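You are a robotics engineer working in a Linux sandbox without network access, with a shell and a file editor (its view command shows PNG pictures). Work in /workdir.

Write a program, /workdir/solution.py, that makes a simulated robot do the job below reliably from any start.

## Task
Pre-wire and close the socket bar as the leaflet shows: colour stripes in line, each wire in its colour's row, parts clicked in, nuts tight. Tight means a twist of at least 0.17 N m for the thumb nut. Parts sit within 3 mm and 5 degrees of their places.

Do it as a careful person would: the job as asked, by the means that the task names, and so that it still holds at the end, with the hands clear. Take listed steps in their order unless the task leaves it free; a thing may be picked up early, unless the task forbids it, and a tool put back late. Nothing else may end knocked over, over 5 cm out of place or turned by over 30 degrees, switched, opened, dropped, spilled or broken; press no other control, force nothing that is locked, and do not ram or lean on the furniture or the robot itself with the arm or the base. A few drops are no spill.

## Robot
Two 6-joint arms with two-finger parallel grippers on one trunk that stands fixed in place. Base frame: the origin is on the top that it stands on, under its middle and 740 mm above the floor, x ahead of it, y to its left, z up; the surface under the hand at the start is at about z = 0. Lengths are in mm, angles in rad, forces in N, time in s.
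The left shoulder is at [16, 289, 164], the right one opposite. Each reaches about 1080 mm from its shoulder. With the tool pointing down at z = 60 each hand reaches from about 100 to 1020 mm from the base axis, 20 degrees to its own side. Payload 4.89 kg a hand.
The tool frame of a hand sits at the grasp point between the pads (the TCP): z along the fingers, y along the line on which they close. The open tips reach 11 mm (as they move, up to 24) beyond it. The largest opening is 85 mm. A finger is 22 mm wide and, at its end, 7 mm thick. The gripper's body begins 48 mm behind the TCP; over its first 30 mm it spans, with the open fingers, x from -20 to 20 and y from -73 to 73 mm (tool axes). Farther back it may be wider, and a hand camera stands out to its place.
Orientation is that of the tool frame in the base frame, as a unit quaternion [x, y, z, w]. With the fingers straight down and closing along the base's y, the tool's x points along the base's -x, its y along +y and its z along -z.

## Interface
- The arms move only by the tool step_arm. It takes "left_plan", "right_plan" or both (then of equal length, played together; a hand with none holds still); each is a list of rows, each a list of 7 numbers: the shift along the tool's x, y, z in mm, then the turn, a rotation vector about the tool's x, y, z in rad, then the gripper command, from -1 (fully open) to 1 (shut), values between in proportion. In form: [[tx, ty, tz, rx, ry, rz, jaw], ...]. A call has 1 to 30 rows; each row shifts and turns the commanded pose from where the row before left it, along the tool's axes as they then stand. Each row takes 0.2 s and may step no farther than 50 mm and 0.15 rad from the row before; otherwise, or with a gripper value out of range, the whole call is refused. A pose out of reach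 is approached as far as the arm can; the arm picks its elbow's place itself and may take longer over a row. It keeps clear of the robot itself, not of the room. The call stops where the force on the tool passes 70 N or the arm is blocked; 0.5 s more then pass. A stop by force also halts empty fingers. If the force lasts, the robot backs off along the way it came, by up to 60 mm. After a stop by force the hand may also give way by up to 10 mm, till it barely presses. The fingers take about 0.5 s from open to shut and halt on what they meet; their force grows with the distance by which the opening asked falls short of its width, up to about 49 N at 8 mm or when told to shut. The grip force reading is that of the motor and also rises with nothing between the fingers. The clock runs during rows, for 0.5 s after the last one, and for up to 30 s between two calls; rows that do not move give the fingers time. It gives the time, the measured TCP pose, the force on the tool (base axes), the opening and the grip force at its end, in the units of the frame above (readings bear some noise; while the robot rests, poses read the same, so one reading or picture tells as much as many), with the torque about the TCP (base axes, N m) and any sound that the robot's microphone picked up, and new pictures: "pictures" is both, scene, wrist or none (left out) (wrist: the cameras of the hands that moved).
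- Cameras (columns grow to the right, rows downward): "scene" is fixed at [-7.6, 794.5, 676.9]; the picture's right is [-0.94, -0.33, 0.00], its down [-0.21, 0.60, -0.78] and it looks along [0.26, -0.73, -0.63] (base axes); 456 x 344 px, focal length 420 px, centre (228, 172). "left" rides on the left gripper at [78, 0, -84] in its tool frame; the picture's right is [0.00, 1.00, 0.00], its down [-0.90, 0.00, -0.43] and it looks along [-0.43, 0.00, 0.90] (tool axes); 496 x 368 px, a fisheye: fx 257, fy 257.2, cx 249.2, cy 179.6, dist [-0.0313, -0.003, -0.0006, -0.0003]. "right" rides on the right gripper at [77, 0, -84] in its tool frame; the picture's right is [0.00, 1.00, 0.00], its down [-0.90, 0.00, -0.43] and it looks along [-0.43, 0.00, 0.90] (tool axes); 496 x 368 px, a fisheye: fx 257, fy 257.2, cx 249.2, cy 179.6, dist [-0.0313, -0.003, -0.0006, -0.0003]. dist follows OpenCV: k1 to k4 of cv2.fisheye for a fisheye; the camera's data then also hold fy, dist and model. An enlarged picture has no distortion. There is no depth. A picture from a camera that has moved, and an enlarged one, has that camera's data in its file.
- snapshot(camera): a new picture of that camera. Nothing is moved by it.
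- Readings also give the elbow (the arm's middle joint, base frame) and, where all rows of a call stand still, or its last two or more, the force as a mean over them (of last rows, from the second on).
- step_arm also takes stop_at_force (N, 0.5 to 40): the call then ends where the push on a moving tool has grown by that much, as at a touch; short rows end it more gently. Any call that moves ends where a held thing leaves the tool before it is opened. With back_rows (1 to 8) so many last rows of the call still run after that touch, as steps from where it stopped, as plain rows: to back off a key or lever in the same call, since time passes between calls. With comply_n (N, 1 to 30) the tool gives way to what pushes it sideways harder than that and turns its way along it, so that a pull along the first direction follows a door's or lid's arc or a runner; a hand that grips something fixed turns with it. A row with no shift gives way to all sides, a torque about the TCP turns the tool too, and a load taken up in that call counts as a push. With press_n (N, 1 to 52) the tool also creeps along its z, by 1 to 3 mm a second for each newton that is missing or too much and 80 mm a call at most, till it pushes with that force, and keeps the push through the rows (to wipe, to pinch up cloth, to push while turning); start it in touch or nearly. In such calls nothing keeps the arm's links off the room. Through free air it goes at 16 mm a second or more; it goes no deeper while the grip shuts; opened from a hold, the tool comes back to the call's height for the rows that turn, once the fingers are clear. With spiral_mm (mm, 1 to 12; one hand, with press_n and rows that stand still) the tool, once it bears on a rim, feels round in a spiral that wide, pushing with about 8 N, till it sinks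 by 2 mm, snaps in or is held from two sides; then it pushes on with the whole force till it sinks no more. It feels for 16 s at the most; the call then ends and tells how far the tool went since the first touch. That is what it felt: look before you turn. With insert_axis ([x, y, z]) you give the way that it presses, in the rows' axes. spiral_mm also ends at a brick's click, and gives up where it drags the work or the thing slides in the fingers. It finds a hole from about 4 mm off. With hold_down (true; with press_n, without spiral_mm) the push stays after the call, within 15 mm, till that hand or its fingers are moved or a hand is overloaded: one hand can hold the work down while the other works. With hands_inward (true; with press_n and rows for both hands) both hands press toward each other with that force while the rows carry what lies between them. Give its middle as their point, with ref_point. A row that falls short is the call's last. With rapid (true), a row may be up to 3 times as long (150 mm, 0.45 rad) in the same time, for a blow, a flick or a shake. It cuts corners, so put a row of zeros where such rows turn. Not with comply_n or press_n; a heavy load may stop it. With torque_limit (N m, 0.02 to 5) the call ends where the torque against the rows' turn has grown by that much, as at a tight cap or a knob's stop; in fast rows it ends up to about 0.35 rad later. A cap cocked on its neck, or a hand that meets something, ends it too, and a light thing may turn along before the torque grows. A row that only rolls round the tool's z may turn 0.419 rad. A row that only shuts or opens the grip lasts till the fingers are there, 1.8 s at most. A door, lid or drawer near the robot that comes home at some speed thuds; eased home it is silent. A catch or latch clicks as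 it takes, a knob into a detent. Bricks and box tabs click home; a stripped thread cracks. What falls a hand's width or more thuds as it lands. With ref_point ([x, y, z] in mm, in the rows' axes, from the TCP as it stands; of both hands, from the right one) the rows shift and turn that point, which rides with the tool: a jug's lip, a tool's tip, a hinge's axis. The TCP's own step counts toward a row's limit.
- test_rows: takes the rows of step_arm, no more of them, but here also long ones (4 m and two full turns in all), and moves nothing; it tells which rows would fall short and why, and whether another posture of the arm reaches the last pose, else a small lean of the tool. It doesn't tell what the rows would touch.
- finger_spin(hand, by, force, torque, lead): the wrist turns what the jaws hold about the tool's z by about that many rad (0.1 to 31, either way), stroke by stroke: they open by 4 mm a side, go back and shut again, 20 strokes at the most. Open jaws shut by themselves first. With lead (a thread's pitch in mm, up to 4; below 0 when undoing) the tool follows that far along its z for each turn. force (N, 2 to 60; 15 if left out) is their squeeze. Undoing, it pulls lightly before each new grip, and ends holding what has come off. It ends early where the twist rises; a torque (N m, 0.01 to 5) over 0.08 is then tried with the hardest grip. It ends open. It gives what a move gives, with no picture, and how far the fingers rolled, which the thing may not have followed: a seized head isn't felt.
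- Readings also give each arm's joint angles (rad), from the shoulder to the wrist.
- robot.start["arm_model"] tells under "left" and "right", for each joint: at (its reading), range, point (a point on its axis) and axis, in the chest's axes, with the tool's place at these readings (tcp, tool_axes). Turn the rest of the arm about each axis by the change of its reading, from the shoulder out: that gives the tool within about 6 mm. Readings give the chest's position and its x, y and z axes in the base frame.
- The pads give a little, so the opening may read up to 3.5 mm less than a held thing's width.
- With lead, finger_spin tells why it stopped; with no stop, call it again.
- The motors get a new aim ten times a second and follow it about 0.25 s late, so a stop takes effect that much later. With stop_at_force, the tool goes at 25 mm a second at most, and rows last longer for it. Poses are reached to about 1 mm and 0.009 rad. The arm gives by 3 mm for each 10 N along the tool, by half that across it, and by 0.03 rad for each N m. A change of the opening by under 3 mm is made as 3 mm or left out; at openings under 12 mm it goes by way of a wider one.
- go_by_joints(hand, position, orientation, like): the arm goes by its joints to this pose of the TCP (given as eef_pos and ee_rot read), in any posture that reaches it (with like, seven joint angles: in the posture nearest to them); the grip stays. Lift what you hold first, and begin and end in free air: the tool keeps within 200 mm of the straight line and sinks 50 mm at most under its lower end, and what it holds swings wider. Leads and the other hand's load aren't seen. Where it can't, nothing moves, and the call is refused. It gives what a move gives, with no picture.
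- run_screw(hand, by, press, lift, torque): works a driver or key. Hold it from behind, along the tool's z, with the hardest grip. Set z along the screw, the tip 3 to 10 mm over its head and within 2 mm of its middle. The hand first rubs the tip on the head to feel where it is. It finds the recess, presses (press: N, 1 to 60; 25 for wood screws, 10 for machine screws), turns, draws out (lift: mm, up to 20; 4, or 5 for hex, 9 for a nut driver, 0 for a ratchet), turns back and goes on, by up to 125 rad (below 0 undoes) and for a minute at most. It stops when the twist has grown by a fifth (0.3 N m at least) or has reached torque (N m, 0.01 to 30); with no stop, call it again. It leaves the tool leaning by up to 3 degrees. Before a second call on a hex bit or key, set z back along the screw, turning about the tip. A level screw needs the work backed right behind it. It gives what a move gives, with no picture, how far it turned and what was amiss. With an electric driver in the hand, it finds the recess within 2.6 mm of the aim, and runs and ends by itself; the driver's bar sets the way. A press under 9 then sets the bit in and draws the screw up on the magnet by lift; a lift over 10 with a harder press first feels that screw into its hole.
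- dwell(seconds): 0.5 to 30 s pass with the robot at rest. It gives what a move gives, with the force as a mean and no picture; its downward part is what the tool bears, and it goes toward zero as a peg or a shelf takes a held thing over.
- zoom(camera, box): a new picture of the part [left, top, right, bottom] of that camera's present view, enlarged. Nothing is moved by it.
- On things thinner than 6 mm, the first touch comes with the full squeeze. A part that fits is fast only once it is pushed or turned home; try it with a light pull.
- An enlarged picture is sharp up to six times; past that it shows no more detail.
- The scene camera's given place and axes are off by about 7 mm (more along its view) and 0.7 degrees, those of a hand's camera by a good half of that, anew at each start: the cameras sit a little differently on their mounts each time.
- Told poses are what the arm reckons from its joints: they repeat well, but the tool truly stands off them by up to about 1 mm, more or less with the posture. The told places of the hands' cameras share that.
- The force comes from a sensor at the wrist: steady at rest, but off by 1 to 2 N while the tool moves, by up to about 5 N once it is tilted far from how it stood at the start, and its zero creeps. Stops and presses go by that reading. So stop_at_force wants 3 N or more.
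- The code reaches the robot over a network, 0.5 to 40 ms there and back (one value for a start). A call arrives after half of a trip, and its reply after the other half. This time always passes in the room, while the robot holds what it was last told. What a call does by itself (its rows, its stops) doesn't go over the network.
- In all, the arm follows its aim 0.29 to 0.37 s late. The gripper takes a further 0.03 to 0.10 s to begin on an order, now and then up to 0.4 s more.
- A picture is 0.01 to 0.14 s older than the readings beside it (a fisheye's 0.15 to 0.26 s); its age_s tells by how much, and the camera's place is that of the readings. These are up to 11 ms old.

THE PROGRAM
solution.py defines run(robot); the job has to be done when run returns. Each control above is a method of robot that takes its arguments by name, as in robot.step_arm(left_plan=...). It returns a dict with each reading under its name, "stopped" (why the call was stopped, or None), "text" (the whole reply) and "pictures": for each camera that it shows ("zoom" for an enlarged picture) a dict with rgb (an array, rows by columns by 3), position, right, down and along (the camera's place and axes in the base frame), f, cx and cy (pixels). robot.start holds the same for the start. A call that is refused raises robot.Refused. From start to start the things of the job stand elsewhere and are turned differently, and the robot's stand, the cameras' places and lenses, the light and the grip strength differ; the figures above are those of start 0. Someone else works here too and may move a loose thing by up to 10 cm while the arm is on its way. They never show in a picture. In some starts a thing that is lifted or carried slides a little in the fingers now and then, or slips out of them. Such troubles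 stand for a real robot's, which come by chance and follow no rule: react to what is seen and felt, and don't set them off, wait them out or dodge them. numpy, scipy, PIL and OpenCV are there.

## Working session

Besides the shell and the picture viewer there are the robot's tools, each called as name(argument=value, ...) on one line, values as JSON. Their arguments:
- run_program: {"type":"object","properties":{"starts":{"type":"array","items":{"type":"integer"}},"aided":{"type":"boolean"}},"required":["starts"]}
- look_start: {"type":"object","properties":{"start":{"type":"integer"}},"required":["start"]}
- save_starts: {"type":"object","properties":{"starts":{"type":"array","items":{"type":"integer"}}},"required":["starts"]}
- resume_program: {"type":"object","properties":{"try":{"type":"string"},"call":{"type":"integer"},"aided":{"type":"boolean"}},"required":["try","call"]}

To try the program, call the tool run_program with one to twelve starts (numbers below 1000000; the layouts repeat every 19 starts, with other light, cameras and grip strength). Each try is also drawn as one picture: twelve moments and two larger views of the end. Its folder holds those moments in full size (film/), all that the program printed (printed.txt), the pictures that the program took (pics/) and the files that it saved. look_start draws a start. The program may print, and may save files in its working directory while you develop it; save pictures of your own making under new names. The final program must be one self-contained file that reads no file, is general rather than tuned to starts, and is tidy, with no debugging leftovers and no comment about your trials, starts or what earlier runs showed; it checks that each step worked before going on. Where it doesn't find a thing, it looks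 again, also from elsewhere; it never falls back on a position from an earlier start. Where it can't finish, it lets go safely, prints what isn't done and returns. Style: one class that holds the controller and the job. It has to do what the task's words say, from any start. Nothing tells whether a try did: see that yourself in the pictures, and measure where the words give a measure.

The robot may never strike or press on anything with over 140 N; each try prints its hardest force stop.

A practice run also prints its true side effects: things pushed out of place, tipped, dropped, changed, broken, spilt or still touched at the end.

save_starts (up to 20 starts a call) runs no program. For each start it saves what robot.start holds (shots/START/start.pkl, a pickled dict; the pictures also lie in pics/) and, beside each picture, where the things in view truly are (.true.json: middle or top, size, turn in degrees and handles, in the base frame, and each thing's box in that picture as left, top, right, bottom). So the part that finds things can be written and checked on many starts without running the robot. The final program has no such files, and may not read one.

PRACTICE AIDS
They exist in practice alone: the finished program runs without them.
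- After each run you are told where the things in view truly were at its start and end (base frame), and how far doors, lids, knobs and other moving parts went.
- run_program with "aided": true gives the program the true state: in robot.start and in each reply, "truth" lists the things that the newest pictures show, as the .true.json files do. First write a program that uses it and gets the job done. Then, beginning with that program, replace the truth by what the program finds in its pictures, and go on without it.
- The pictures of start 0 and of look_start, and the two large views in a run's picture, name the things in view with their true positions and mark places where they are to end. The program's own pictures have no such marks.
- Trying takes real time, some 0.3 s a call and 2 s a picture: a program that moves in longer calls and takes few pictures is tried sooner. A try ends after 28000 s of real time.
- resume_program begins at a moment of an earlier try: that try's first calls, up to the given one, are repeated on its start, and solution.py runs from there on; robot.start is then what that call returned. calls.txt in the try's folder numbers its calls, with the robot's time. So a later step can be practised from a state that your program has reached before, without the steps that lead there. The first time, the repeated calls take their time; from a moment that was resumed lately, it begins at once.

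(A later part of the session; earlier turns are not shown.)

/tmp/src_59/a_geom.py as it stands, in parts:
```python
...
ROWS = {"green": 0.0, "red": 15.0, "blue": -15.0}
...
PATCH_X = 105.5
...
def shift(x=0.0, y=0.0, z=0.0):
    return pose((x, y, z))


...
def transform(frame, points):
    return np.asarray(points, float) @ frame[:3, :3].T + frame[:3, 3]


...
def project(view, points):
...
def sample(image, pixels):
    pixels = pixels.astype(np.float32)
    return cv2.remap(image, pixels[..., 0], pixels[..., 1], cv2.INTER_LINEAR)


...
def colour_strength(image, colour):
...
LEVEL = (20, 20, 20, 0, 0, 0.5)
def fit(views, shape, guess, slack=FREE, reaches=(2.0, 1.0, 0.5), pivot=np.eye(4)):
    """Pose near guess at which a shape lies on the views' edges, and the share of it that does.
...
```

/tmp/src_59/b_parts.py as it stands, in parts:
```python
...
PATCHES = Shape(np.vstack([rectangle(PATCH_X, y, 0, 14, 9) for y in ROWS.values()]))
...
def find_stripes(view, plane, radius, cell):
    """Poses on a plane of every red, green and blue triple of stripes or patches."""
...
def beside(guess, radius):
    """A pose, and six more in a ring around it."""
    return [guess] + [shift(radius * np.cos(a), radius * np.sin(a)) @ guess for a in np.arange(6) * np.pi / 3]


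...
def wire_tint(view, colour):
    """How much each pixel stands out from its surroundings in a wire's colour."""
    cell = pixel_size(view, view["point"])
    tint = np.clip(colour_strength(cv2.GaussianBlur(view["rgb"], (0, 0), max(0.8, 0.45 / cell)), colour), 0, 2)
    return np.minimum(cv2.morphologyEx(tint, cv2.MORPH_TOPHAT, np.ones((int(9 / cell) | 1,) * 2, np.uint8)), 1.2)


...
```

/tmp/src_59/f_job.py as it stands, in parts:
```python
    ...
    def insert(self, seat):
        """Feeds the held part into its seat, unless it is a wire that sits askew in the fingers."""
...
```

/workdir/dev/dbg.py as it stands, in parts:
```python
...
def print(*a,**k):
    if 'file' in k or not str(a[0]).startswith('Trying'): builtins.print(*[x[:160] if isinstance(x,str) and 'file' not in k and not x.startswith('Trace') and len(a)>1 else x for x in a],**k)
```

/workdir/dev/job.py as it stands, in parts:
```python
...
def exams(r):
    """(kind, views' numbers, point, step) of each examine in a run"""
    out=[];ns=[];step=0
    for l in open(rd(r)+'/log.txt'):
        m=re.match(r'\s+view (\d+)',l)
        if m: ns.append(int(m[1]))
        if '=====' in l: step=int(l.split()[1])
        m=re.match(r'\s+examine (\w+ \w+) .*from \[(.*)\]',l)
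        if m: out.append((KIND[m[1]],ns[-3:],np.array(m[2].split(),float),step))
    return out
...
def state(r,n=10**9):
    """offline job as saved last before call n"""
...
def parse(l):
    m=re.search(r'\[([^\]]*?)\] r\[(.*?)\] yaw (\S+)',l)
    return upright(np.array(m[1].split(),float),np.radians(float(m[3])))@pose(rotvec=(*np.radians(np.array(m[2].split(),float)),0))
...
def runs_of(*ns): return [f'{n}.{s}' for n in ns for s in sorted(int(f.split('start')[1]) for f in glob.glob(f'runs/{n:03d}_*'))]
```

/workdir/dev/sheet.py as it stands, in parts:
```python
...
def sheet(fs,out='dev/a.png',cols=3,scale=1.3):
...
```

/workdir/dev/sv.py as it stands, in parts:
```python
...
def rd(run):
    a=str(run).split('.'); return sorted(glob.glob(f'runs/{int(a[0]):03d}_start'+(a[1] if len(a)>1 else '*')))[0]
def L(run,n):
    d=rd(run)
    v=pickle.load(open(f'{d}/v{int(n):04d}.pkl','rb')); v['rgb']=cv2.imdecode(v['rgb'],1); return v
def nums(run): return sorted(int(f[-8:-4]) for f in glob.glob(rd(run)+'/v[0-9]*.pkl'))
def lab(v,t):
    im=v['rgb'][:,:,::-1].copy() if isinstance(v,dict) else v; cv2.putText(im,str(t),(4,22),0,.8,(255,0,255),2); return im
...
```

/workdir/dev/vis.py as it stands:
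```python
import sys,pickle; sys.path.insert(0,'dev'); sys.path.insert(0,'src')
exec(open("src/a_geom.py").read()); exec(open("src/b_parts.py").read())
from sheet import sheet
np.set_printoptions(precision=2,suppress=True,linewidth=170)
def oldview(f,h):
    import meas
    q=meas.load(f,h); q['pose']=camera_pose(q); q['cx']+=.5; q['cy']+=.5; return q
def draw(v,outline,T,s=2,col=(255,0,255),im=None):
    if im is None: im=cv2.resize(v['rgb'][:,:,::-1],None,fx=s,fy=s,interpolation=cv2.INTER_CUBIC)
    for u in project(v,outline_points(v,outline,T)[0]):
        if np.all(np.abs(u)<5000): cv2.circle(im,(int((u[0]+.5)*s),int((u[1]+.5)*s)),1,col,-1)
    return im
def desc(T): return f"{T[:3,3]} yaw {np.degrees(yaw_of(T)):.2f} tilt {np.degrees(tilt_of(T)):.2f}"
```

```bash
cd /workdir && python3 dev/sv.py 62.287 4 0.8 27-51 && cat src/b_parts.py
```

```text
# ---------------------------------------------------------------- the parts

@dataclass(eq=False)
class Grip:
    """A tool pose in a part's frame, and the part's width between the pads.

    A grip that isn't firm won't do for the seat; a shallow one wants the tips right on the floor.
    """
    tool: np.ndarray
    width: float
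    cost: float
    firm: bool = True
    shallow: bool = False

    def rolled(self, roll):
        """The tool pose with the closing line tipped by roll; the squeeze sets a block square again."""
        pads = shift(z=tip_reach(self.width) - 6)
        return self.tool @ pads @ pose(rotvec=(roll, 0, 0)) @ inv(pads)


@dataclass(eq=False)
class Kind:
    """A sort of part.

    It has so many equal turns about z and may be laid on the faces that rests turn down. The points
    of hull span what has its shade. Its pose is uncertain by slack and is told by the ball focus. On
    the way to its seat it is sighted at the height hover, may touch from entry on, and has to go
    without force as far as home; then it is pushed with the forces of pushes till it clicks.
    """
    name: str
    shade: str
    extent: np.ndarray
    hull: np.ndarray
    shape: Shape
    grips: list
    focus: tuple
    surround: float
    hover: float
    entry: float
    home: float
    pushes: tuple = (20, 30, 42)
    turns: int = 1
    slack: tuple = FREE
    rests: tuple = ((0, 0, 0),)

    @property
    def is_wire(self):
        return self.shade in ROWS

    def equal_poses(self, place):
        return [place @ upright((0, 0, 0), 2 * np.pi * i / self.turns) for i in range(self.turns)]

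    def resting(self, place, yaw, rest):
        """Pose of the part as it lies with its middle over a point of the floor."""
        turned = pose(rotvec=rest)
        points = transform(turned, corners([self.extent]))
        return upright(place, yaw) @ shift(*-points.mean(0)[:2], -points[:, 2].min()) @ turned


@dataclass(eq=False)
class Part:
    """A part, with the close views that have measured it where it lies and the grips tried on it."""
    kind: Kind
    pose: np.ndarray
    views: tuple = ()
    tried: tuple = ()

    @property
    def racked(self):
        return self.kind.is_wire and tilt_of(self.pose) < 0.2 and self.pose[2, 3] < PLATE_TOP - 5

    @property
    def middle(self):
        return transform(self.pose, self.kind.extent.mean(0))


def grips(centre, width, yaws, depths, offsets=(0,), cost=0.0, firm=True):
    """Grips from all sides round a closing line through centre; the tips pass it by a depth."""
    leans = np.r_[-0.13, 0.13, np.radians(np.arange(-180, 180, 15))]
    return [Grip(pointing_down(centre, yaw, lean) @ shift(offset, 0, depth - tip_reach(width)), width,
                 cost + depths.index(depth) + 0.1 * abs(offset), firm)
            for yaw, lean, depth, offset in product(yaws, leans, depths, offsets)]


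def shallow_grips(height, width, yaws, leans):
    """Grips on a lying wire: only the pads' end or, with the fingers leaning, a corner passes its axis."""
    options = []
    for yaw, side, lean in product(yaws, (1, -1), np.radians(leans)):
        tool = pointing_down((0, 0, 0), yaw, side * (np.pi / 2 - lean))
        corner = transform(tool, (11 * side * np.sign(lean), 0, tip_reach(width)))
        place = transform(upright((0, 0, height), yaw), (-0.4 * side, 0, 0))
        options.append(Grip(shift(*(place - corner)) @ tool, width, 4 + 2 * (lean != 0), shallow=True))
    return options


def ring(radius, heights, count=12):
    return np.vstack([circle(0, 0, z, radius, count)[:, :3] for z in heights])


def link_outline():
    straight, bend = HOLE_X - BEND_RADIUS, LINK_HEIGHT - BEND_RADIUS
    parts = [line((-straight, 0, LINK_HEIGHT), (straight, 0, LINK_HEIGHT), WIRE_RADIUS, 0.7)]
    angle = np.linspace(0.1, np.pi / 2 - 0.1, 8)
    sin, cos, zero = np.sin(angle), np.cos(angle), np.zeros(8)
    for s in (1, -1):
        parts += [line((s * HOLE_X, 0, CORE_LENGTH + 1.5), (s * HOLE_X, 0, bend), WIRE_RADIUS),
                  circle(s * HOLE_X, 0, CORE_LENGTH, WIRE_RADIUS, 20)]
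        parts += [np.c_[s * (straight + BEND_RADIUS * sin), zero, bend + BEND_RADIUS * cos,
                        s * cos, zero, -sin, zero + r] for r in (WIRE_RADIUS, -WIRE_RADIUS)]
    return np.vstack(parts)


def link_kind(colour):
    outline = link_outline()
    legs = np.array([box((x - 1.1, x + 1.1), 1.1, (CORE_LENGTH, 16)) for x in (HOLE_X, -HOLE_X)])
    options = (grips((0, 0, 24), 3.3, ALONG, (7.7,), (3.5, -3.5)) +
               grips((0, 0, 20), 27.3, ACROSS, (7, 3.7), (0, 4, -4), cost=5) +
               shallow_grips(22.5, 27.3, ACROSS, (38, 45, 52)) + shallow_grips(18, 27.3, ACROSS, (0,)))
    options += [replace(grip, tool=shift(x) @ grip.tool, firm=False)
                for grip in shallow_grips(13, 3.3, ACROSS, (0,)) for x in (HOLE_X, -HOLE_X)]
    return Kind(f"{colour} link", colour, box(13.65, WIRE_RADIUS, (0, 30.35)), outline[outline[:, 6] > 0][::2, :3],
                Shape(outline, legs, colour), options, ((0, 0, 18), 24), surround=32, hover=35, entry=14, home=4,
                pushes=(20, 27), turns=2, slack=(3, 3, 0.5, 0.1, 0.005, 0.03),
                rests=((np.pi / 2, 0, 0), (-np.pi / 2, 0, 0)))


def tail_kind(colour):
    outline = np.vstack([line((0, 0, CORE_LENGTH + 1.5), (0, 0, 64), WIRE_RADIUS),
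                         circle(0, 0, CORE_LENGTH, WIRE_RADIUS, 30)])
    shape = Shape(outline, np.array([box(1.1, 1.1, (CORE_LENGTH, 16))]), colour)
    options = (grips((0, 0, 60), 3.3, np.arange(8) * np.pi / 4, (15,), (0, 5, -5)) +
               grips((0, 0, 60), 3.3, ACROSS, (6,), np.arange(-8, 9, 2), cost=8) +
               shallow_grips(58, 3.3, ALONG, (38, 45, 52)) + shallow_grips(40, 3.3, ALONG, (0,)))
    hull = np.outer(np.r_[10, 10, 10:66:4, 66, 66], (0, 0, 1))
    return Kind(f"{colour} tail", colour, box(WIRE_RADIUS, WIRE_RADIUS, (0, 75)), hull, shape, options,
                ((0, 0, 35), 32), surround=32, hover=35, entry=14, home=4, pushes=(20, 27), turns=8,
                slack=(3, 3, 0.5, 0.1, 0.1, 0), rests=((0, np.pi / 2, 0),))


def module_kind(name, shade):
    outline = np.vstack([rectangle(0, y, 0, 15, 7) for y in ROWS.values()] +
                        [circle(x, y, 0, 3.05) for y in ROWS.values() for x in (HOLE_X, -HOLE_X)])
    options = grips((0, 0, -9), 45, ALONG + ACROSS, (2.5, 0))
    for yaw in ALONG + ACROSS:
        options += grips((16 * np.cos(yaw), 16 * np.sin(yaw), -9), 45, (yaw, yaw + np.pi), (2.5,), cost=4, firm=False)
    sides = tuple(np.pi / 2 * np.array([(0, 0, 0), (1, 0, 0), (-1, 0, 0), (0, 1, 0), (0, -1, 0), (0, 2, 0)]))
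    shape = Shape(outline, np.array([box(22, 22, (-26, -0.5))]))
    return Kind(name, shade, box(22.5, 22.5, (-26, 0)), corners([box(22, 22, (-25.5, -0.5))]), shape,
                options, ((0, 0, 0), 34), surround=65, hover=45, entry=14, home=10.7, rests=sides)


def cover_kind():
    outline = np.vstack([rectangle(TAILS_X, 0, -0.7, 13.6, 43.5), rectangle(LABEL_X, 0, 0, 70, 30, gap=2),
                         rectangle(0, 0, -1, 272, 58, corner=6, gap=2.5)] +
                        [circle(x, 0, 0, 4.3, 24) for x in STUDS_X])
    options = (grips((22, 0, -15), 58, (np.pi,), (9,)) + grips((22, 0, -15), 58, (0,), (9,), cost=6) +
               grips((0, 0, -15), 58, ALONG, (9,), (60, -60), firm=False))
    return Kind("back cover", "white", box(136, 29, (-41, 0)), corners([box(134, 27, (-40, -1))]), Shape(outline),
                options, ((70, 0, 0), 80), surround=130, hover=95, entry=90, home=4, pushes=())


def bush_kind():
    outline = np.vstack([rounded(-1.3, 19, 49.6, 4.4), rounded(-9, 19, 49.6, 4.4), rounded(-12.6, 13, 43, 1.5),
                         rounded(-1.3, 5.9, 35.5, 2.95), rounded(-12.4, 5.9, 35.5, 2.95)])
    shape = Shape(outline, np.array([box(9.4, 22.5, (-8.8, -1.5)), box(7.3, 24.7, (-8.8, -1.5)),
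                                     box(6.2, 21, (-12.2, -9))]))
    options = grips((0, 0, -5), 19, ACROSS, (3.5, 0)) + grips((0, 0, -5), 50, ALONG, (3.5, 0, -1.5), cost=2)
    hull = corners([box(9.3, 21, (-9, -1.3)), box(5.5, 24.6, (-9, -1.3)), box(6, 20, (-12.7, -0.3))])
    return Kind("cable bush", "black", box(9.5, 25.1, (-13, 0)), hull, shape, options, ((0, 0, -4), 36),
                surround=38, hover=52, entry=45, home=4, pushes=(), turns=2, slack=(20, 20, 2, 0.1, 0.1, 0.5),
                rests=((0, 0, 0), (0, np.pi / 2, 0), (0, -np.pi / 2, 0), (0, np.pi, 0)))


def nut_kind():
    outline = np.vstack([circle(0, 0, -0.5, 12.2, 60), circle(0, 0, -11, 12.2, 60), circle(0, 0, -15, 7, 36),
                         circle(0, 0, -0.3, 3.25, 30), circle(0, 0, -15, 3.25, 20),
                         line((0, 0, -10), (0, 0, -1), 12.2), line((0, 0, -14.5), (0, 0, -11.5), 7, 0.5)])
    body = np.array([box(radius * np.cos(a), radius * np.sin(a), heights) for a in np.linspace(0.2, 1.37, 5)
                     for radius, heights in ((11.8, (-10.8, -0.7)), (6.6, (-14.8, -11)))])
    options = grips((0, 0, -5.5), 24.8, np.arange(8) * np.pi / 4, (6, 2, -1.3))
    return Kind("thumb nut", "black", box(12.4, 12.4, (-15, 0)), ring(12, (-10.8, -0.3)), Shape(outline, body),
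                options, ((0, 0, -6), 24), surround=22, hover=42, entry=20, home=10, pushes=(), turns=8,
                slack=(5, 5, 2, 0.1, 0.1, 0), rests=((0, 0, 0), (0, np.pi / 2, 0), (0, np.pi, 0)))


ALONG, ACROSS = (0.0, np.pi), (np.pi / 2, -np.pi / 2)
ROLLS = (0, 0.12, -0.12, 0.24, -0.24)
MODULES = SWITCH, SOCKET = module_kind("switch module", "black"), module_kind("socket module", "white")
LINKS = {colour: link_kind(colour) for colour in ROWS}
TAILS = {colour: tail_kind(colour) for colour in ROWS}
COVER, BUSH, NUT = cover_kind(), bush_kind(), nut_kind()

PATCHES = Shape(np.vstack([rectangle(PATCH_X, y, 0, 14, 9) for y in ROWS.values()]))
PLATE = Shape(np.vstack([PATCHES.outline, rectangle(0, 0, 0, 271.4, 57.2, 4, 3),
                         rectangle(0, 0, 0, 191.2, 46.2, 3, 3)]))
TAIL_ENDS = Shape(np.vstack([part for y in ROWS.values() for part in (
    line((TAILS_X, y, 47), (TAILS_X, y, 69), WIRE_RADIUS), line((TAILS_X, y, 73), (TAILS_X, y, 79), CORE_RADIUS))]))
STUDS = Shape(np.vstack([part for x in STUDS_X for part in (
    line((x, 0, 43), (x, 0, STUD_HEIGHT - 2), 3.0, 0.5), circle(x, 0, STUD_HEIGHT, 2.0, 24))]))

# The work board and what stands behind it, in the bar's frame.
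TABLE = box(900, 900, (-100, -PLATE_TOP))
MAT = box(380, (-195, 105), (-PLATE_TOP, MAT_TOP))
JIG = box(150, 41.5, (MAT_TOP, -3))
RACK = box((-365, -176), (-42, 83), (MAT_TOP, RACK_TOP))
FRAME = box(136, 29, (MAT_TOP, 0))
LEAFLET = (pose((20, LEAFLET_Y, -PLATE_TOP), (0.464, 0, 0)), box(240, (-80, 0), (0, 296)))
FIXTURES = [(np.eye(4), each) for each in (TABLE, MAT, JIG, RACK, FRAME)] + [LEAFLET]
FIXTURES += [(shift(x), box(3, 3, (0, STUD_HEIGHT))) for x in STUDS_X]

# The leaflet's steps. A link is held best flat between the pads, which takes free rows beside its
# seat, so the middle row comes last.
STEPS = [(SWITCH if x == WINDOWS_X[0] else SOCKET, shift(x, 0, MODULE_TOP)) for x in WINDOWS_X]
STEPS += [(LINKS[colour], shift(x, ROWS[colour], MODULE_TOP - HOLE_DEPTH))
          for colour, x in product(("red", "blue", "green"), LINKS_X)]
STEPS += [(TAILS[colour], shift(TAILS_X, y, MODULE_TOP - HOLE_DEPTH)) for colour, y in ROWS.items()]
STEPS += [(COVER, shift(z=COVER_TOP)), (BUSH, shift(TAILS_X, 0, BUSH_TOP))]
STEPS += [(NUT, shift(x, 0, NUT_TOP)) for x in STUDS_X]


class Obstacles:
    """Boxes, each with its pose, that the gripper has to keep clear of."""

    def __init__(self, solids):
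        self.inverses = np.array([inv(frame) for frame, _ in solids])
        self.boxes = np.array([each for _, each in solids])
        self.points = np.vstack([transform(frame, edge_points(each)) for frame, each in solids])

    def gap(self, tool, boxes):
        points = transform(tool, corners(boxes))
        points = points @ self.inverses[:, :3, :3].transpose(0, 2, 1) + self.inverses[:, None, :3, 3]
        near = self.points[norm(self.points - tool[:3, 3], axis=1) < 170]
        return min(least_gap(self.boxes, points), least_gap(boxes, transform(inv(tool), near)))


# ---------------------------------------------------------------- telling parts in a picture

def floor_at(bar, point):
    """The point of the table, mat, jig or rack that lies under a point."""
    x, y, _ = transform(inv(bar), point)
    tops = [each[1, 2] for each in (MAT, JIG, RACK) if np.all((each[0, :2] < (x, y)) & ((x, y) < each[1, :2]))]
    return transform(bar, (x, y, max(tops, default=-PLATE_TOP)))


def tones(image):
    """Brightness, greenness and warmth, each against that of the mat."""
    values = np.log(cv2.blur(image, (3, 3)) + 8) @ np.array([[1, 1, 1], [-1.5, 3, -1.5], [3, 0, -3]]).T / 3
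    mat = values[(values[..., 1] > 0.1) & (values[..., 2] < -0.1)]
    return np.moveaxis(values - (np.median(mat, 0) if len(mat) > 200 else (4.6, 0.17, -0.33)), -1, 0)


def spots(view, plane, radius, masks, smallest, largest):
    """Middle, direction and area of the whole patches on a plane that masks picks by their tones."""
    cell = max(0.4, pixel_size(view, plane[:3, 3]))
    image, grid = rectify(view, plane, (radius, radius), cell)
    disc = cv2.getStructuringElement(cv2.MORPH_ELLIPSE, (int(7 / cell) | 1,) * 2)
    unseen = np.pad(image[1:-1, 1:-1, 0] == 0, 1, constant_values=True).astype(np.uint8)
    for mask in masks(*tones(image)):
        mask = cv2.morphologyEx(binary_fill_holes(mask & ~unseen).astype(np.uint8), cv2.MORPH_OPEN, disc)
        for cells in blobs(mask | cv2.dilate(unseen, disc), grid, smallest, largest):
            points = transform(plane, cells)
            x, y = np.linalg.eigh(np.cov(points[:, :2].T))[1][:, 1]
            yield points.mean(0), np.arctan2(y, x), len(cells) * cell ** 2


def find_stripes(view, plane, radius, cell):
    """Poses on a plane of every red, green and blue triple of stripes or patches."""
    image, grid = rectify(view, plane, (radius, radius), cell)
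    reds, blues = ([cells.mean(0) for cells in blobs(colour_strength(image, c) > 0.9, grid, 30, 260)]
                   for c in ("red", "blue"))
    found = []
    for red, blue in product(reds, blues):
        middle, across = (red + blue) / 2, red - blue
        between = sample(view["rgb"], project(view, transform(plane, [[middle]])))
        if 22 < norm(across) < 38 and colour_strength(between, "green").item() > 0.5:
            found.append(plane @ upright(middle, np.arctan2(-across[0], across[1])))
    return found


def find_plate(view, point, radius):
    """Pose of the frame's plate, whose patches are sought around a point, or None."""
    fits = [fit([view], PLATE, patches @ shift(-PATCH_X), LEVEL, (4.0, 2.0, 1.0))
            for patches in find_stripes(view, shift(*point), radius, 0.8)]
    return max([(None, 0.55), *fits], key=lambda result: result[1])[0]


def refine(views, kind, guess, reach=3.0, level=False):
    """Pose and share of a part that lies near guess; it is set level if it is nearly so."""
    finest = max(0.6, pixel_size(views[0], guess[:3, 3]))
    reaches, focus = np.geomspace(reach, finest, 4), shift(*kind.focus[0])
    if tilt_of(guess) > 0.2:
        return fit(views, kind.shape, guess, (2, 2, 2, 0.1, 0.1, 0.1 * (kind.turns < 8)), reaches, focus)
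    if kind.is_wire:
        return fit(views, kind.shape, guess, kind.slack, reaches)
    if not level:
        guess, share = fit(views, kind.shape, guess, kind.slack, reaches, focus)
        if tilt_of(guess) > 0.08:
            return guess, share
    guess = upright((guess @ focus)[:3, 3], yaw_of(guess)) @ inv(focus)
    return fit(views, kind.shape, guess, (*kind.slack[:3], 0, 0, kind.slack[5]), reaches[0 if level else 2:], focus)


def beside(guess, radius):
    """A pose, and six more in a ring around it."""
    return [guess] + [shift(radius * np.cos(a), radius * np.sin(a)) @ guess for a in np.arange(6) * np.pi / 3]


def leaning(guess, angle):
    """A pose, and six more that lean away from it."""
    return [guess] + [guess @ pose(rotvec=angle * each) for each in circle(0, 0, 0, 1, 6)[:, 3:6]]


def best_fit(attempt, guesses, enough=0.82):
    """The best pose and share that attempt gives for the guesses, of which the first is the likeliest."""
    best = attempt(guesses[0])
    bound = best[1] + 0.08
    for guess in guesses[1:]:
        if best[1] < enough:
            result = attempt(guess)
            if result[1] > max(bound, best[1]):
                best = result
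    return best


def find_modules(view, ground, radius):
    for guess in find_stripes(view, ground @ shift(z=24), radius, 0.7):
        body = transform(guess, [[(x, y, 0) for x in (-19, 0, 19) for y in (-7.5, 7.5)]])
        bright = tones(view["rgb"].astype(np.float32))[0].astype(np.float32)
        yield Part(SWITCH if np.median(sample(bright, project(view, body))) < 0.2 else SOCKET, guess)


def find_cover(view, ground, radius):
    """The cover is told by its white label on a grey body, and its direction by the dark slot."""
    def white(bright, _, warm):
        return [(bright > level) & (warm < 0.45) for level in (0.5, 0.6, 0.7)]

    def tone(guess, xs):
        points = transform(guess, [[(x, y, 0) for x in xs for y in (-13, -8, 8, 13)]])
        return np.median(sample(toned, project(view, points)), 1)[0]

    toned = np.dstack(tones(view["rgb"].astype(np.float32))).astype(np.float32)
    for middle, yaw, _ in spots(view, ground @ shift(z=COVER_TOP), radius, white, 1500, 2700):
        for guess in (upright(middle, yaw + turn) @ shift(-LABEL_X) for turn in ALONG):
            near, far, slot = tone(guess, (35, 60, 105)), tone(guess, (-70, -90)), tone(guess, (TAILS_X,))
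            grey = min(near[0], far[0]) > 0.2 and max(near[1], far[1]) < -0.06 and np.abs(near - far).max() < 0.3
            if grey and slot[0] < near[0] - 0.4 and in_sight(view, transform(guess, [(TAILS_X + 10, 0, 0)])).all():
                found, share = fit([view], COVER.shape, guess, LEVEL, (4.0, 2.0, 1.0), shift(LABEL_X))
                if share > 0.5:
                    yield Part(COVER, found)


def find_black_parts(view, ground, radius):
    def black(bright, green, warm):
        return [(bright < -0.1) & (green < -0.075) & (warm < 0.55)]

    for middle, yaw, area in spots(view, ground @ shift(z=9), radius, black, 180, 1700):
        kind = NUT if area < 800 else BUSH
        yield Part(kind, kind.resting(middle - (0, 0, 9), yaw + np.pi / 2, kind.rests[0]))


def wire_tint(view, colour):
    """How much each pixel stands out from its surroundings in a wire's colour."""
    cell = pixel_size(view, view["point"])
    tint = np.clip(colour_strength(cv2.GaussianBlur(view["rgb"], (0, 0), max(0.8, 0.45 / cell)), colour), 0, 2)
    return np.minimum(cv2.morphologyEx(tint, cv2.MORPH_TOPHAT, np.ones((int(9 / cell) | 1,) * 2, np.uint8)), 1.2)


def find_standing_wires(views, bar):
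    """The wires that stand in the rack."""
    xs, ys = (np.arange(*span) for span in RACK.T[:2])
    feet = np.stack(np.meshgrid(xs, ys, [RACK_TOP - CORE_LENGTH]), -1)[:, :, 0]
    link = [(x, 0, LINK_HEIGHT) for x in (-7, -2, 2, 7)] + [(x, 0, z) for x in (-HOLE_X, HOLE_X) for z in (14, 21)]
    tail = [(0, 0, z) for z in range(13, 65, 7)]
    leans = list(product(np.linspace(-0.07, 0.07, 5), np.linspace(-0.07, 0.07, 5), [0]))
    found = []
    for colour in ROWS:
        tints = [wire_tint(view, colour) for view in views]
        for kind, spine, turns, count in ((LINKS[colour], link, leans[2::5], 3), (TAILS[colour], tail, leans, 1)):
            scores = np.array([np.min([
                np.mean([sample(tint, project(view, transform(bar, feet + point)))
                         for point in transform(pose(rotvec=lean), spine)], 0)
                for view, tint in zip(views, tints)], 0) for lean in turns])
            for _ in range(count):
                for part in found:
                    scores[:, norm(transform(bar, feet) - part.pose[:3, 3], axis=2) < 28] = 0
                lean, row, column = np.unravel_index(scores.argmax(), scores.shape)
                if scores.max() > 0.42:
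                    guess = bar @ pose(feet[row, column], turns[lean])
                    found.append(Part(kind, refine(views, kind, guess, 2.0)[0]))
    return found


def find_lean(views, kind, place):
    """Pose of a wire whose tips are at a place, from which it may lean."""
    leans = np.array(list(product(np.linspace(-0.15, 0.15, 61), np.linspace(-0.15, 0.15, 61), [0])))
    points, scores = transform(place, kind.hull + kind.hull[:, 2:] * leans[:, None]), 0
    for view in views:
        tints = sample(wire_tint(view, kind.shade), project(view, points))
        scores += tints[:, in_sight(view, transform(place, kind.hull))].sum(1)
    x, y, _ = leans[scores >= 0.8 * scores.max()].mean(0)
    return place @ pose(rotvec=(-y, x, 0))


# ---------------------------------------------------------------- parts that may lie in any way

def shade_masks(view, shade):
    """The pixels that surely have a part's shade, and those that may have it in poor light."""
    if shade in ROWS:
        return [wire_tint(view, shade) > level for level in (0.7, 0.5)]
    bright, green, warm = tones(view["rgb"].astype(np.float32))
    grey = (green < -0.075) & (warm < 0.55)
    if shade == "black":
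        masks = grey & (bright < -0.05), grey & (bright < 0.2) | (bright < -0.7)
    else:
        masks = grey & (bright > 0.55) & (warm < 0.41), grey & (bright > -0.4)
    return [binary_fill_holes(mask) for mask in masks]


def find_strays(view, kind, alike, others):
    """The pixels of each patch that may be a part, the nearest to the view's aim first.

    What the solids alike cover is left out. A patch is given with and without what the others cover.
    """
    fingers = [(tool, each) for tool, boxes in view["solids"][:1] for each in boxes]
    free = shade_masks(view, kind.shade)[0] & ~covered_by(view, alike + fingers)
    cell, pixels = pixel_size(view, view["point"]), np.dstack(np.indices(free.shape)[::-1])
    disc = cv2.getStructuringElement(cv2.MORPH_ELLIPSE, (int(7 / cell) | 1,) * 2)
    face, found = np.prod(np.sort(np.ptp(kind.extent, axis=0))[1:]) / cell ** 2, []
    for handicap, mask in ((0, free & ~covered_by(view, others)), (10, free)):
        mask = cv2.morphologyEx(mask.astype(np.uint8), cv2.MORPH_CLOSE if kind.is_wire else cv2.MORPH_OPEN, disc)
        found += [(cell * norm(patch.mean(0) - project(view, view["point"])) + handicap, patch)
                  for patch in blobs(mask, pixels, (0.06 if kind.is_wire else 0.2) * face, 2.5 * face)]
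    return [patch for _, patch in sorted(found, key=lambda each: each[0])]


def misfit_of(views, kind, alike=(), others=()):
    """A function that tells for stacks of hull points how far they lie off a part's shade in the
    views, and how far the nearest stray patch juts out beyond them. The shade counts for less where
    a solid alike accounts for it, and its lack where another one may hide the part."""
    def away(mask):
        return cv2.distanceTransform((~mask).astype(np.uint8), cv2.DIST_L2, 5)

    directions, fields = circle(0, 0, 0, 1)[:, :2].T, []
    for view in views:
        mask, cell = shade_masks(view, kind.shade)[1], pixel_size(view, view["point"])
        field = np.minimum(cell * away(mask & ~covered_by(view, alike)), cell * away(mask) + 0.8)
        field = np.minimum(field, np.where(covered_by(view, others), 2.5, 99)).astype(np.float32)
        spans = [(patch @ directions).max(0) for patch in find_strays(view, kind, list(alike), others)]
        fields.append((view, cell, np.log1p(field) - np.float32(np.log(100)), spans[0] if spans else -np.inf))

    def misfit(points):
        off = jutting = 0
        for view, cell, field, span in fields:
            pixels = project(view, points)
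            off += sample(field, pixels).mean(-1) + np.log(100)
            beyond = cell * (span - (pixels @ directions).max(-2)) - (2 if kind.is_wire else 0.7)
            jutting += np.log1p(np.maximum(beyond, 0)).mean(-1)
        return np.array([off, jutting]) / len(views)

    return misfit


def find_module_tops(views, kind, point):
    """Rough poses of the modules near a point whose stripes two views show at the same place."""
    pairs = []
    for ground in (shift(*point) @ shift(z=z) for z in range(-30, 12, 4)):
        seen = [[part.pose for part in find_modules(view, ground, 45) if part.kind is kind] for view in views]
        pairs += [(distance(a, b), a) for first, second in combinations(seen, 2) for a, b in product(first, second)]
    return [top for apart, top in sorted(pairs, key=lambda pair: pair[0]) if apart < 5]


def search_pose(misfit, kind, centre):
    """The pose of a part near centre with the least misfit, climbed to from many turns."""
    random, middle = np.random.default_rng(0), kind.hull.mean(0)
    turns = Rotation.random(400, random_state=0).as_matrix()
    places, costs = np.tile(centre, (400, 1)), np.full(400, np.inf)
    for count, spread in enumerate(np.geomspace(10, 0.15, 240)):
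        scale = spread * random.random((400, 1))
        spin = scale * random.normal(size=(400, 3)) / norm(kind.hull - middle, axis=1).max()
        new_turns = Rotation.from_rotvec(spin).as_matrix() @ turns
        new_places = places + scale * random.normal(size=(400, 3))
        new_costs = misfit((kind.hull - middle) @ new_turns.transpose(0, 2, 1) + new_places[:, None]).sum(0)
        better = new_costs < costs
        turns[better], places[better], costs[better] = new_turns[better], new_places[better], new_costs[better]
        if count % 40 == 39:
            kept = np.tile(costs.argsort()[:100], 4)
            turns, places, costs = turns[kept], places[kept], costs[kept]
    found = shift(*places[0])
    found[:3, :3] = turns[0]
    return found @ shift(*-middle), costs[0]


def settle_pose(views, kind, rough):
    """Pose and share of a part whose hull lies at rough; its marks tell which way round it is."""
    middle = shift(*kind.hull.mean(0))
    turns = [(0, 0, 0)] if kind in LINKS.values() else [(0, 0, 0), (np.pi, 0, 0)]
    turns += [(0, np.pi, 0), (0, 0, np.pi)] if kind is COVER else []
    guesses = [rough @ middle @ pose(rotvec=turn) @ inv(middle) for turn in turns]
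    if kind.turns == 8:
        guesses = [guess @ upright((0, 0, 0), np.arctan2(guess[2, 1], guess[2, 0])) for guess in guesses]
    if kind in MODULES:
        marked = [face for guess, view in product(guesses, views) if transform(inv(guess), view["pose"][:3, 3])[2] > 40
                  for face in find_stripes(view, guess, 30, 0.5)]
        if not marked:
            return min(guesses, key=lambda guess: max(transform(inv(guess), view["pose"][:3, 3])[2]
                                                      for view in views)), 0.0
        guesses = marked[:1]
    if kind in TAILS.values():
        guesses = [max(guesses, key=lambda guess: guess[2, 2])]
    found, share = max((refine(views, kind, guess) for guess in guesses), key=lambda result: result[1])
    if share > 0.75 or kind.is_wire:
        return found, share
    nudges = np.random.default_rng(0).normal(size=(40, 2, 3)) * [[4], [0.2]]
    return best_fit(lambda guess: refine(views, kind, guess),
                    [found] + [guess @ pose(*nudge) for nudge, guess in product(nudges, guesses)], 0.75)
```

View /workdir/dev/a.png

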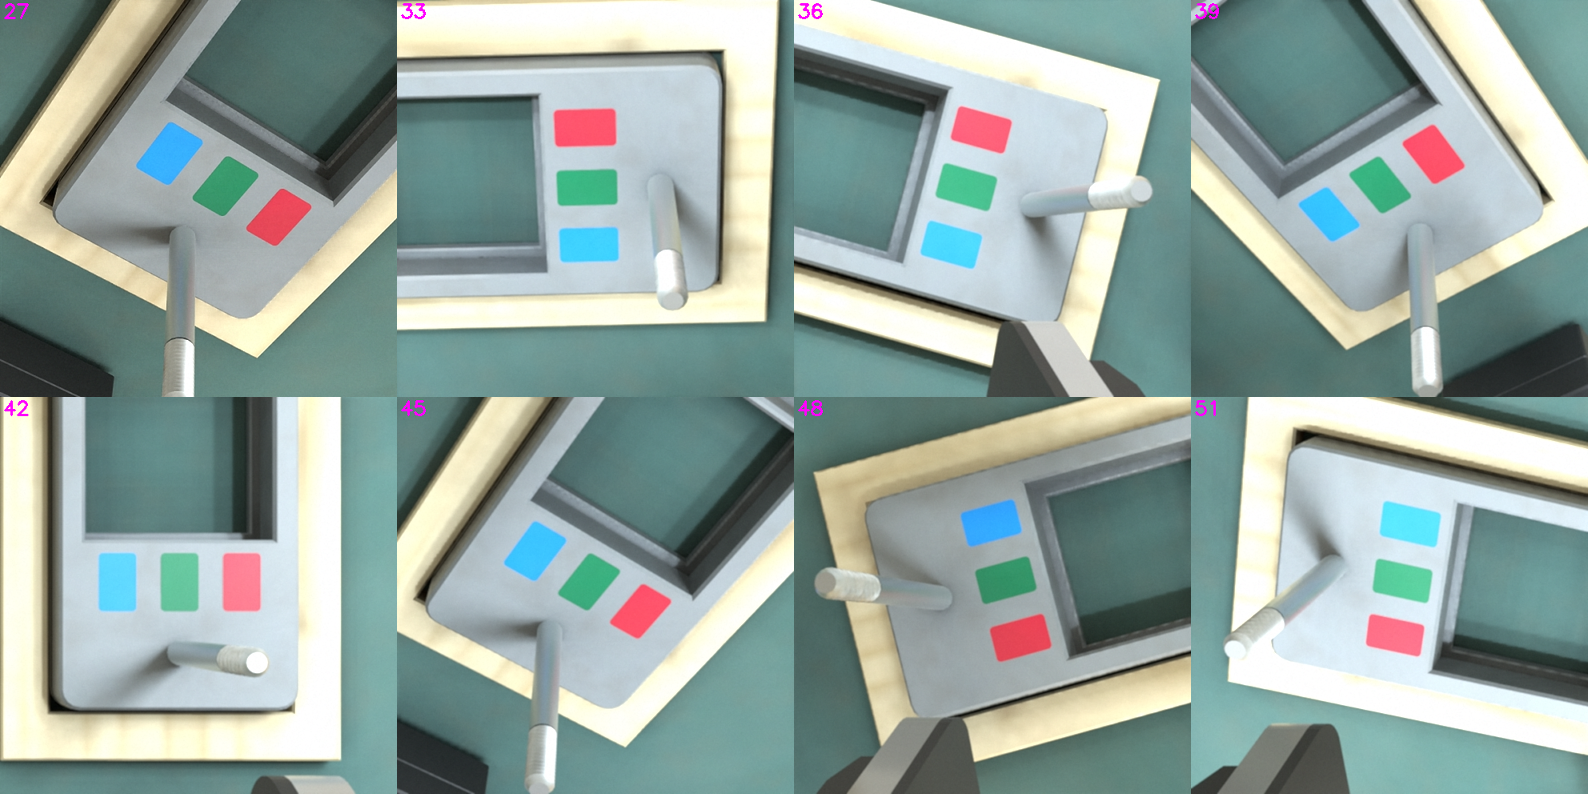

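```bash
cd /workdir && cat dev/sv.py | head -40; cat > dev/cs.py <<'EOF'
import sys; sys.path.insert(0,'dev')
from job import *
rows=[]
for r in runs_of(*map(int,sys.argv[1:])):
    ns=nums(r)[:15]
    j=state(r,70) 
    out={'left':[], 'right':[]}
    bar=None
    for l in open(rd(r)+'/log.txt'):
        if l.strip().startswith('cal '):
            bar=parse(l[l.index(']')+1:]); break
    for n in ns[1:]:
        v=L(r,n); mid=v['bar']@shift(PATCH_X)
        g=find_stripes(v,mid,45,.5)
        # offline: best fit from ring of guesses
        T,s=max((fit([v],PATCHES,x,LEVEL,(4,2,1,.5)) for x in ([y@shift(-PATCH_X) for y in g] or beside(v['bar'],5)+beside(v['bar'],9)[1:])),key=lambda a:a[1])
        im=cv2.blur(v['rgb'],(9,9))
        c={k:sample(im,project(v,transform(T,[[(PATCH_X,y,0)]])))[0,0] for k,y in ROWS.items()}
        out[v['hand']].append((len(g),s,c))
    for h,o in out.items():
        if not o: continue
        st={k:np.array([colour_strength(c[k],k) for _,_,c in o]) for k in ROWS}
        w=np.argmin(st['blue']); w2=np.argmin(st['red'])
        print(r,h[0],sum(g>0 for g,_,_ in o),'share %.2f'%min(s for _,s,_ in o),*['%s %.2f'%(k[0],x.min()) for k,x in st.items()],o[w][2]['blue'],o[w2][2]['red'])
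EOF
python3 dev/cs.py 59 60 62 | sort -k9 -n | awk '{print}' | sort -k3,3n | head -30
```

```text
import sys; sys.path.insert(0,'dev')
from vis import *
import glob
def rd(run):
    a=str(run).split('.'); return sorted(glob.glob(f'runs/{int(a[0]):03d}_start'+(a[1] if len(a)>1 else '*')))[0]
def L(run,n):
    d=rd(run)
    v=pickle.load(open(f'{d}/v{int(n):04d}.pkl','rb')); v['rgb']=cv2.imdecode(v['rgb'],1); return v
def nums(run): return sorted(int(f[-8:-4]) for f in glob.glob(rd(run)+'/v[0-9]*.pkl'))
def lab(v,t):
    im=v['rgb'][:,:,::-1].copy() if isinstance(v,dict) else v; cv2.putText(im,str(t),(4,22),0,.8,(255,0,255),2); return im
if __name__=='__main__':
    run,cols,scale=sys.argv[1],int(sys.argv[2]),float(sys.argv[3]); ns=[]
    for a in sys.argv[4:] or ['0-9999']:
        lo,hi=(a.split('-')*2)[:2]; ns+=[n for n in nums(run) if int(lo)<=n<=int(hi)]
    sheet([lab(L(run,n),n) for n in ns],cols=cols,scale=scale)
def gridded(v,plane,half,cell=.08,tick=5):
    im,g=rectify(v,plane,half,cell); im=im[::-1,:,::-1].astype(np.uint8).copy(); H=im.shape[0]
    for x in np.arange(-(half[0]//tick)*tick,half[0]+.1,tick):
        for y in np.arange(-(half[1]//tick)*tick,half[1]+.1,tick):
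            cv2.drawMarker(im,(int(round((x+half[0])/cell)),H-1-int(round((y+half[1])/cell))),(255,0,255) if x or y else (0,255,255),0,7)
    return im
59.260 l 7 share 1.00 g 1.20 r 1.72 b 1.88 [ 71 173 254] [228  98 113]
59.260 r 7 share 1.00 g 1.35 r 1.48 b 2.17 [ 52 148 233] [181  81  98]
59.261 l 7 share 1.00 g 1.15 r 1.86 b 1.87 [ 55 132 201] [186  75  85]
59.261 r 7 share 1.00 g 1.15 r 1.79 b 1.87 [ 46 114 173] [161  66  74]
59.262 l 7 share 1.00 g 1.23 r 1.19 b 1.90 [ 70 171 254] [200 100 123]
59.262 r 7 share 1.00 g 1.32 r 1.37 b 2.10 [ 57 155 241] [168  76  95]
59.263 l 7 share 1.00 g 1.23 r 1.48 b 2.04 [ 55 141 225] [179  79  97]
59.263 r 7 share 1.00 g 1.27 r 1.58 b 2.04 [ 46 123 193] [165  71  85]
59.264 l 7 share 1.00 g 1.30 r 1.51 b 1.98 [ 60 155 234] [190  88 102]
59.264 r 7 share 1.00 g 1.26 r 1.63 b 2.00 [ 52 138 209] [181  80  92]
59.265 l 7 share 1.00 g 1.02 r 1.59 b 1.58 [ 88 180 255] [252 118 130]
59.265 r 7 share 1.00 g 1.14 r 1.66 b 1.73 [ 67 154 219] [224  99 108]
59.266 l 7 share 1.00 g 1.08 r 1.27 b 1.94 [ 50 121 195] [153  72  90]
59.266 r 7 share 1.00 g 1.12 r 1.27 b 2.16 [ 50 134 225] [174  81 103]
59.267 l 7 share 1.00 g 1.14 r 1.33 b 2.05 [ 60 153 245] [202  92 117]
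59.267 r 7 share 1.00 g 1.32 r 1.54 b 1.86 [ 72 176 254] [212  91 113]
59.268 l 7 share 1.00 g 1.18 r 1.65 b 1.50 [ 80 192 255] [243 109 124]
59.268 r 7 share 1.00 g 1.24 r 1.66 b 1.90 [ 58 145 215] [189  82  95]
59.269 l 7 share 1.00 g 1.17 r 1.51 b 1.97 [ 56 143 218] [178  82  95]
59.269 r 7 share 1.00 g 1.19 r 1.55 b 1.96 [ 62 154 237] [199  90 105]
59.270 l 7 share 1.00 g 1.23 r 1.55 b 1.80 [ 75 178 254] [224 105 119]
59.270 r 7 share 1.00 g 1.24 r 1.57 b 1.63 [ 62 187 255] [208  97 109]
59.271 l 7 share 1.00 g 1.26 r 1.62 b 2.00 [ 52 134 209] [173  74  88]
59.271 r 7 share 1.00 g 1.27 r 1.60 b 2.04 [ 55 143 225] [183  78  94]
60.272 l 7 share 1.00 g 1.19 r 1.82 b 1.85 [ 65 157 231] [209  87  98]
60.272 r 7 share 1.00 g 1.21 r 1.76 b 1.89 [ 56 143 207] [190  79  87]
60.273 l 7 share 1.00 g 1.09 r 1.41 b 1.83 [ 63 145 221] [181  86 101]
60.273 r 7 share 1.00 g 1.30 r 1.56 b 2.07 [ 50 136 212] [178  78  93]
60.274 l 7 share 1.00 g 1.20 r 1.57 b 1.95 [ 61 154 233] [193  87 101]
60.274 r 7 share 1.00 g 1.22 r 1.66 b 1.94 [ 67 167 251] [219  96 111]Traceback (most recent call last):
  File "/workdir/dev/cs.py", line 6, in <module>
    j=state(r,70)
  File "/workdir/dev/job.py", line 41, in state
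    f=open(rd(r)+'/states.pkl','rb'); j=Off(None)
FileNotFoundError: [Errno 2] No such file or directory: 'runs/062_start287/states.pkl'
```

```bash
cd /workdir && sed -i '/j=state(r,70)/d' dev/cs.py && python3 dev/cs.py 44 50 55 58 59 60 62 > /tmp/cs.txt; wc -l /tmp/cs.txt; echo blue; sort -k11,11n /tmp/cs.txt | head -12; echo red; sort -k9,9n /tmp/cs.txt | head -10; echo green;  sort -k7,7n /tmp/cs.txt | head -5; echo count; sort -k3,3n /tmp/cs.txt | head -5
```

```text
144 /tmp/cs.txt
blue
62.287 r 4 share 1.00 g 1.13 r 1.34 b 0.46 [ 90 233 254] [254 130 148]
55.221 l 7 share 1.00 g 0.76 r 1.94 b 1.37 [ 72 134 185] [215  78  82]
59.268 l 7 share 1.00 g 1.18 r 1.65 b 1.50 [ 80 192 255] [243 109 124]
50.213 l 7 share 1.00 g 1.03 r 1.64 b 1.52 [ 80 158 224] [217  95 111]
44.16 l 7 share 1.00 g 0.94 r 1.74 b 1.54 [ 68 139 196] [194  80  86]
44.1 l 7 share 1.00 g 0.94 r 1.63 b 1.57 [ 84 172 242] [243 111 125]
50.210 r 7 share 1.00 g 1.28 r 1.54 b 1.58 [ 79 189 255] [211  95 112]
59.265 l 7 share 1.00 g 1.02 r 1.59 b 1.58 [ 88 180 255] [252 118 130]
62.295 l 7 share 1.00 g 1.06 r 1.84 b 1.59 [ 72 151 213] [212  87  98]
50.209 l 7 share 1.00 g 1.03 r 1.42 b 1.63 [ 85 174 255] [228 107 128]
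50.213 r 7 share 1.00 g 1.23 r 1.60 b 1.63 [ 72 187 255] [227 100 118]
59.270 r 7 share 1.00 g 1.24 r 1.57 b 1.63 [ 62 187 255] [208  97 109]
red
59.262 l 7 share 1.00 g 1.23 r 1.19 b 1.90 [ 70 171 254] [200 100 123]
59.266 l 7 share 1.00 g 1.08 r 1.27 b 1.94 [ 50 121 195] [153  72  90]
59.266 r 7 share 1.00 g 1.12 r 1.27 b 2.16 [ 50 134 225] [174  81 103]
62.294 l 7 share 1.00 g 1.09 r 1.29 b 1.88 [ 63 148 228] [184  84 108]
60.276 l 7 share 1.00 g 1.20 r 1.30 b 2.07 [ 62 159 255] [196  91 115]
50.217 l 7 share 1.00 g 1.19 r 1.31 b 1.97 [ 58 145 225] [174  85 101]
44.9 r 7 share 1.00 g 1.38 r 1.33 b 2.19 [ 49 141 225] [174  83 100]
59.267 l 7 share 1.00 g 1.14 r 1.33 b 2.05 [ 60 153 245] [202  92 117]
62.294 r 7 share 1.00 g 1.29 r 1.33 b 2.03 [ 62 159 249] [200  94 116]
44.18 l 7 share 1.00 g 1.09 r 1.34 b 1.77 [ 67 144 224] [193  92 111]
green
55.221 l 7 share 1.00 g 0.76 r 1.94 b 1.37 [ 72 134 185] [215  78  82]
44.1 l 7 share 1.00 g 0.94 r 1.63 b 1.57 [ 84 172 242] [243 111 125]
44.16 l 7 share 1.00 g 0.94 r 1.74 b 1.54 [ 68 139 196] [194  80  86]
50.211 l 7 share 1.00 g 0.99 r 1.63 b 1.73 [ 74 161 239] [211  95 108]
55.225 l 7 share 1.00 g 1.00 r 1.62 b 1.65 [ 72 155 222] [205  93 102]
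count
62.287 r 4 share 1.00 g 1.13 r 1.34 b 0.46 [ 90 233 254] [254 130 148]
44.1 l 7 share 1.00 g 0.94 r 1.63 b 1.57 [ 84 172 242] [243 111 125]
44.1 r 7 share 1.00 g 1.30 r 1.77 b 1.68 [ 67 166 229] [204  87  98]
44.10 l 7 share 1.00 g 1.20 r 1.71 b 1.89 [ 70 168 252] [222  97 110]
44.10 r 7 share 1.00 g 1.29 r 1.77 b 2.02 [ 49 132 202] [182  75  87]
```

```bash
cd /workdir && python3 dev/an.py 62.286 200 40; grep -n "wire .* tail" runs/062_start286/log.txt | cut -c1-150; grep -n "=====\|STOP" runs/062_start286/log.txt | tail -5
```

```text
## 286 layout 1
  survey {'gl': 3, 'bl': 3, 'rl': 3, 'bt': 2, 'rt': 1, 'bc': 1, 'sm': 4, 'cb': 1, 'tn': 2}
  spirals 2
  10/327 RETRY a finger met something beside the green link
  10/472 plan green link left last False cost 11.76 w 3.3 lean 0.05 0.0 roll 0 
  10/477 plan green link left last False cost 11.77 w 3.3 lean 0.05 0.0 roll 0 
  13/584 strays
  13/649 STOPPED no green tail is in sight
63:   wire blue tail [-352.21  -25.85  -12.59] r[-3.87  1.37] yaw 0.04
64:   wire red tail [-351.4    63.94  -12.41] r[-4.43  0.82] yaw -0.06
657:   wire blue tail [-354.4   -26.26  -12.49] r[-5.57  2.91] yaw -0.15
658:   wire red tail [-353.64   63.44  -12.3 ] r[-5.8   4.85] yaw -0.21
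378:   ===== 10 green link
583:   ===== 11 green link
612:   ===== 12 green link
640:   ===== 13 green tail
731:   STOPPED no green tail is in sight
```

```bash
cd /workdir && sed -n 46,76p runs/062_start286/log.txt | cut -c1-150; sed -n 640,731p runs/062_start286/log.txt | grep -v "^#" | cut -c1-170; cat dev/sw.py
```

```text
#63 109s step r [383.5, -209.1, 341.4] y12.5 t11.2 F[-0.1, 0.8, -0.7] o85.2 g0.1  
   view 64
#66 112s step r [382.8, -401.6, 341.8] y-21.9 t11.6 F[0.1, 0.9, 0.4] o85.2 g0.1  
   view 67
#69 116s step r [260.0, -310.9, 216.5] y-76.1 t20.2 F[-1.2, 0.3, 0.1] o85.2 g0.0  
   view 70
#72 120s step r [344.0, -335.2, 216.0] y-132.4 t20.0 F[-1.1, 0.7, 0.2] o85.2 g0.1  
   view 73
   wire green link [-201.45   19.45  -12.54] r[-1.38  0.01] yaw 0.18
   wire blue link [-201.04  -25.35  -12.36] r[-0.42 -0.  ] yaw 0.16
   wire red link [-201.     64.75  -12.34] r[-0.42 -0.  ] yaw -0.42
   wire green link [-255.4    19.27  -12.66] r[-1.88  0.01] yaw -0.12
   wire blue link [-255.28  -26.23  -12.38] r[-2.38  0.01] yaw 0.00
   wire red link [-255.14   64.91  -12.54] r[-0.42  0.  ] yaw 0.08
   wire green link [-309.79   18.93  -12.56] r[-2.63  0.01] yaw 0.15
   wire blue link [-309.61  -26.46  -12.47] r[-3.1   0.01] yaw 0.06
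   wire red link [-310.54   64.84  -12.7 ] r[-0.88 -0.01] yaw -0.15
   wire blue tail [-352.21  -25.85  -12.59] r[-3.87  1.37] yaw 0.04
   wire red tail [-351.4    63.94  -12.41] r[-4.43  0.82] yaw -0.06
   noted back cover [ 440.31 -110.07   51.86] r[0. 0.] yaw 90.89
   noted socket module [346.38  47.51  32.85] r[0. 0.] yaw 8.36
   noted socket module [247.96 171.69  32.85] r[0. 0.] yaw 107.97
   noted socket module [140.84 270.25  24.85] r[0. 0.] yaw 138.54
   noted switch module [229.6   12.41  32.85] r[0. 0.] yaw 0.55
   noted cable bush [379.31 -47.24  21.85] r[0. 0.] yaw -174.51
   noted thumb nut [ 443.48 -378.49   23.85] r[0. 0.] yaw -177.27
   noted thumb nut [ 493.2  -342.8    23.85] r[0. 0.] yaw -133.23
   SAVED at call 73
   ===== 0 switch module
   plan switch module right last True cost 1.24 w 45 lean 0.0 0.0 roll 0 [-0.    0.   10.12] [72.   0.  14.4] r[0. 0.] yaw 0.00
#77 136s step r [233.4, 5.7, 155.4] y68.0 t0.7 F[0.5, 0.3, 0.8] o56.0 g0.1  
   ===== 13 green tail
   view 563
   view 566
   view 569
   view 572
   view 575
   view 578
   view 581
   wire blue tail [-354.4   -26.26  -12.49] r[-5.57  2.91] yaw -0.15
   wire red tail [-353.64   63.44  -12.3 ] r[-5.8   4.85] yaw -0.21
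   noted back cover [ 440.04 -110.9    51.72] r[0. 0.] yaw 90.90
   noted cable bush [379.85 -48.68  21.51] r[0. 0.] yaw -173.25
   noted thumb nut [ 443.82 -379.59   23.51] r[0. 0.] yaw -132.97
   noted thumb nut [ 493.74 -344.19   23.51] r[0. 0.] yaw -88.64
   view 584
   strays
   view 587
   strays
   view 590
   strays
   view 593
   strays
   view 596
   strays
   view 599
   strays
   view 602
   strays
   view 605
   strays
   view 610
   strays
   view 613
   strays
   view 616
   strays
   view 619
   strays
   view 622
   strays
   view 625
   strays
   view 628
   strays
   view 635
   strays
   view 638
   strays
   view 641
   strays
   view 646
   strays
   view 649
   strays
   STOPPED no green tail is in sight
"""shares of the standing wires in the rack surveys"""
import sys; sys.path.insert(0,'dev')
from job import *
from multiprocessing import Pool
def surveys(r):
    ns=[];last=None;out=[]
    for l in open(rd(r)+'/log.txt'):
        m=re.match(r'\s+view (\d+)',l)
        if m: ns.append(int(m[1]))
        if l.split()[:1]==['wire'] and ns[-1]!=last: last=ns[-1]; out.append(ns[-2:])
    return out
def one(r):
    txt=[]
    for ns in surveys(r)[:4]:
        V=[L(r,n) for n in ns]
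        W=find_standing_wires(V,V[0]['bar'])
        txt.append(f"{r} {ns} "+' '.join(f"{p.kind.name[0]}{p.kind.name[-4]}{refine(V,p.kind,p.pose,1.0)[1]:.2f}" for p in W))
    return '\n'.join(txt)
if __name__=='__main__':
    with Pool(8) as P:
        for t in P.map(one,runs_of(*map(int,sys.argv[1:]))): print(t)
```

```bash
cd /workdir && cat > /tmp/a.py <<'EOF'
import sys; sys.path.insert(0,'dev')
from job import *
ims=[]
for n in (70,73,578,581):
    v=L('62.286',n); ims.append(lab(v,n))
for n in (70,73,578,581):
    v=L('62.286',n); t=wire_tint(v,'green'); ims.append(cv2.cvtColor((t/1.2*255).astype(np.uint8),cv2.COLOR_GRAY2BGR))
sheet(ims,cols=4,scale=0.9)
EOF
python3 /tmp/a.py
```

```text
(no output)
```

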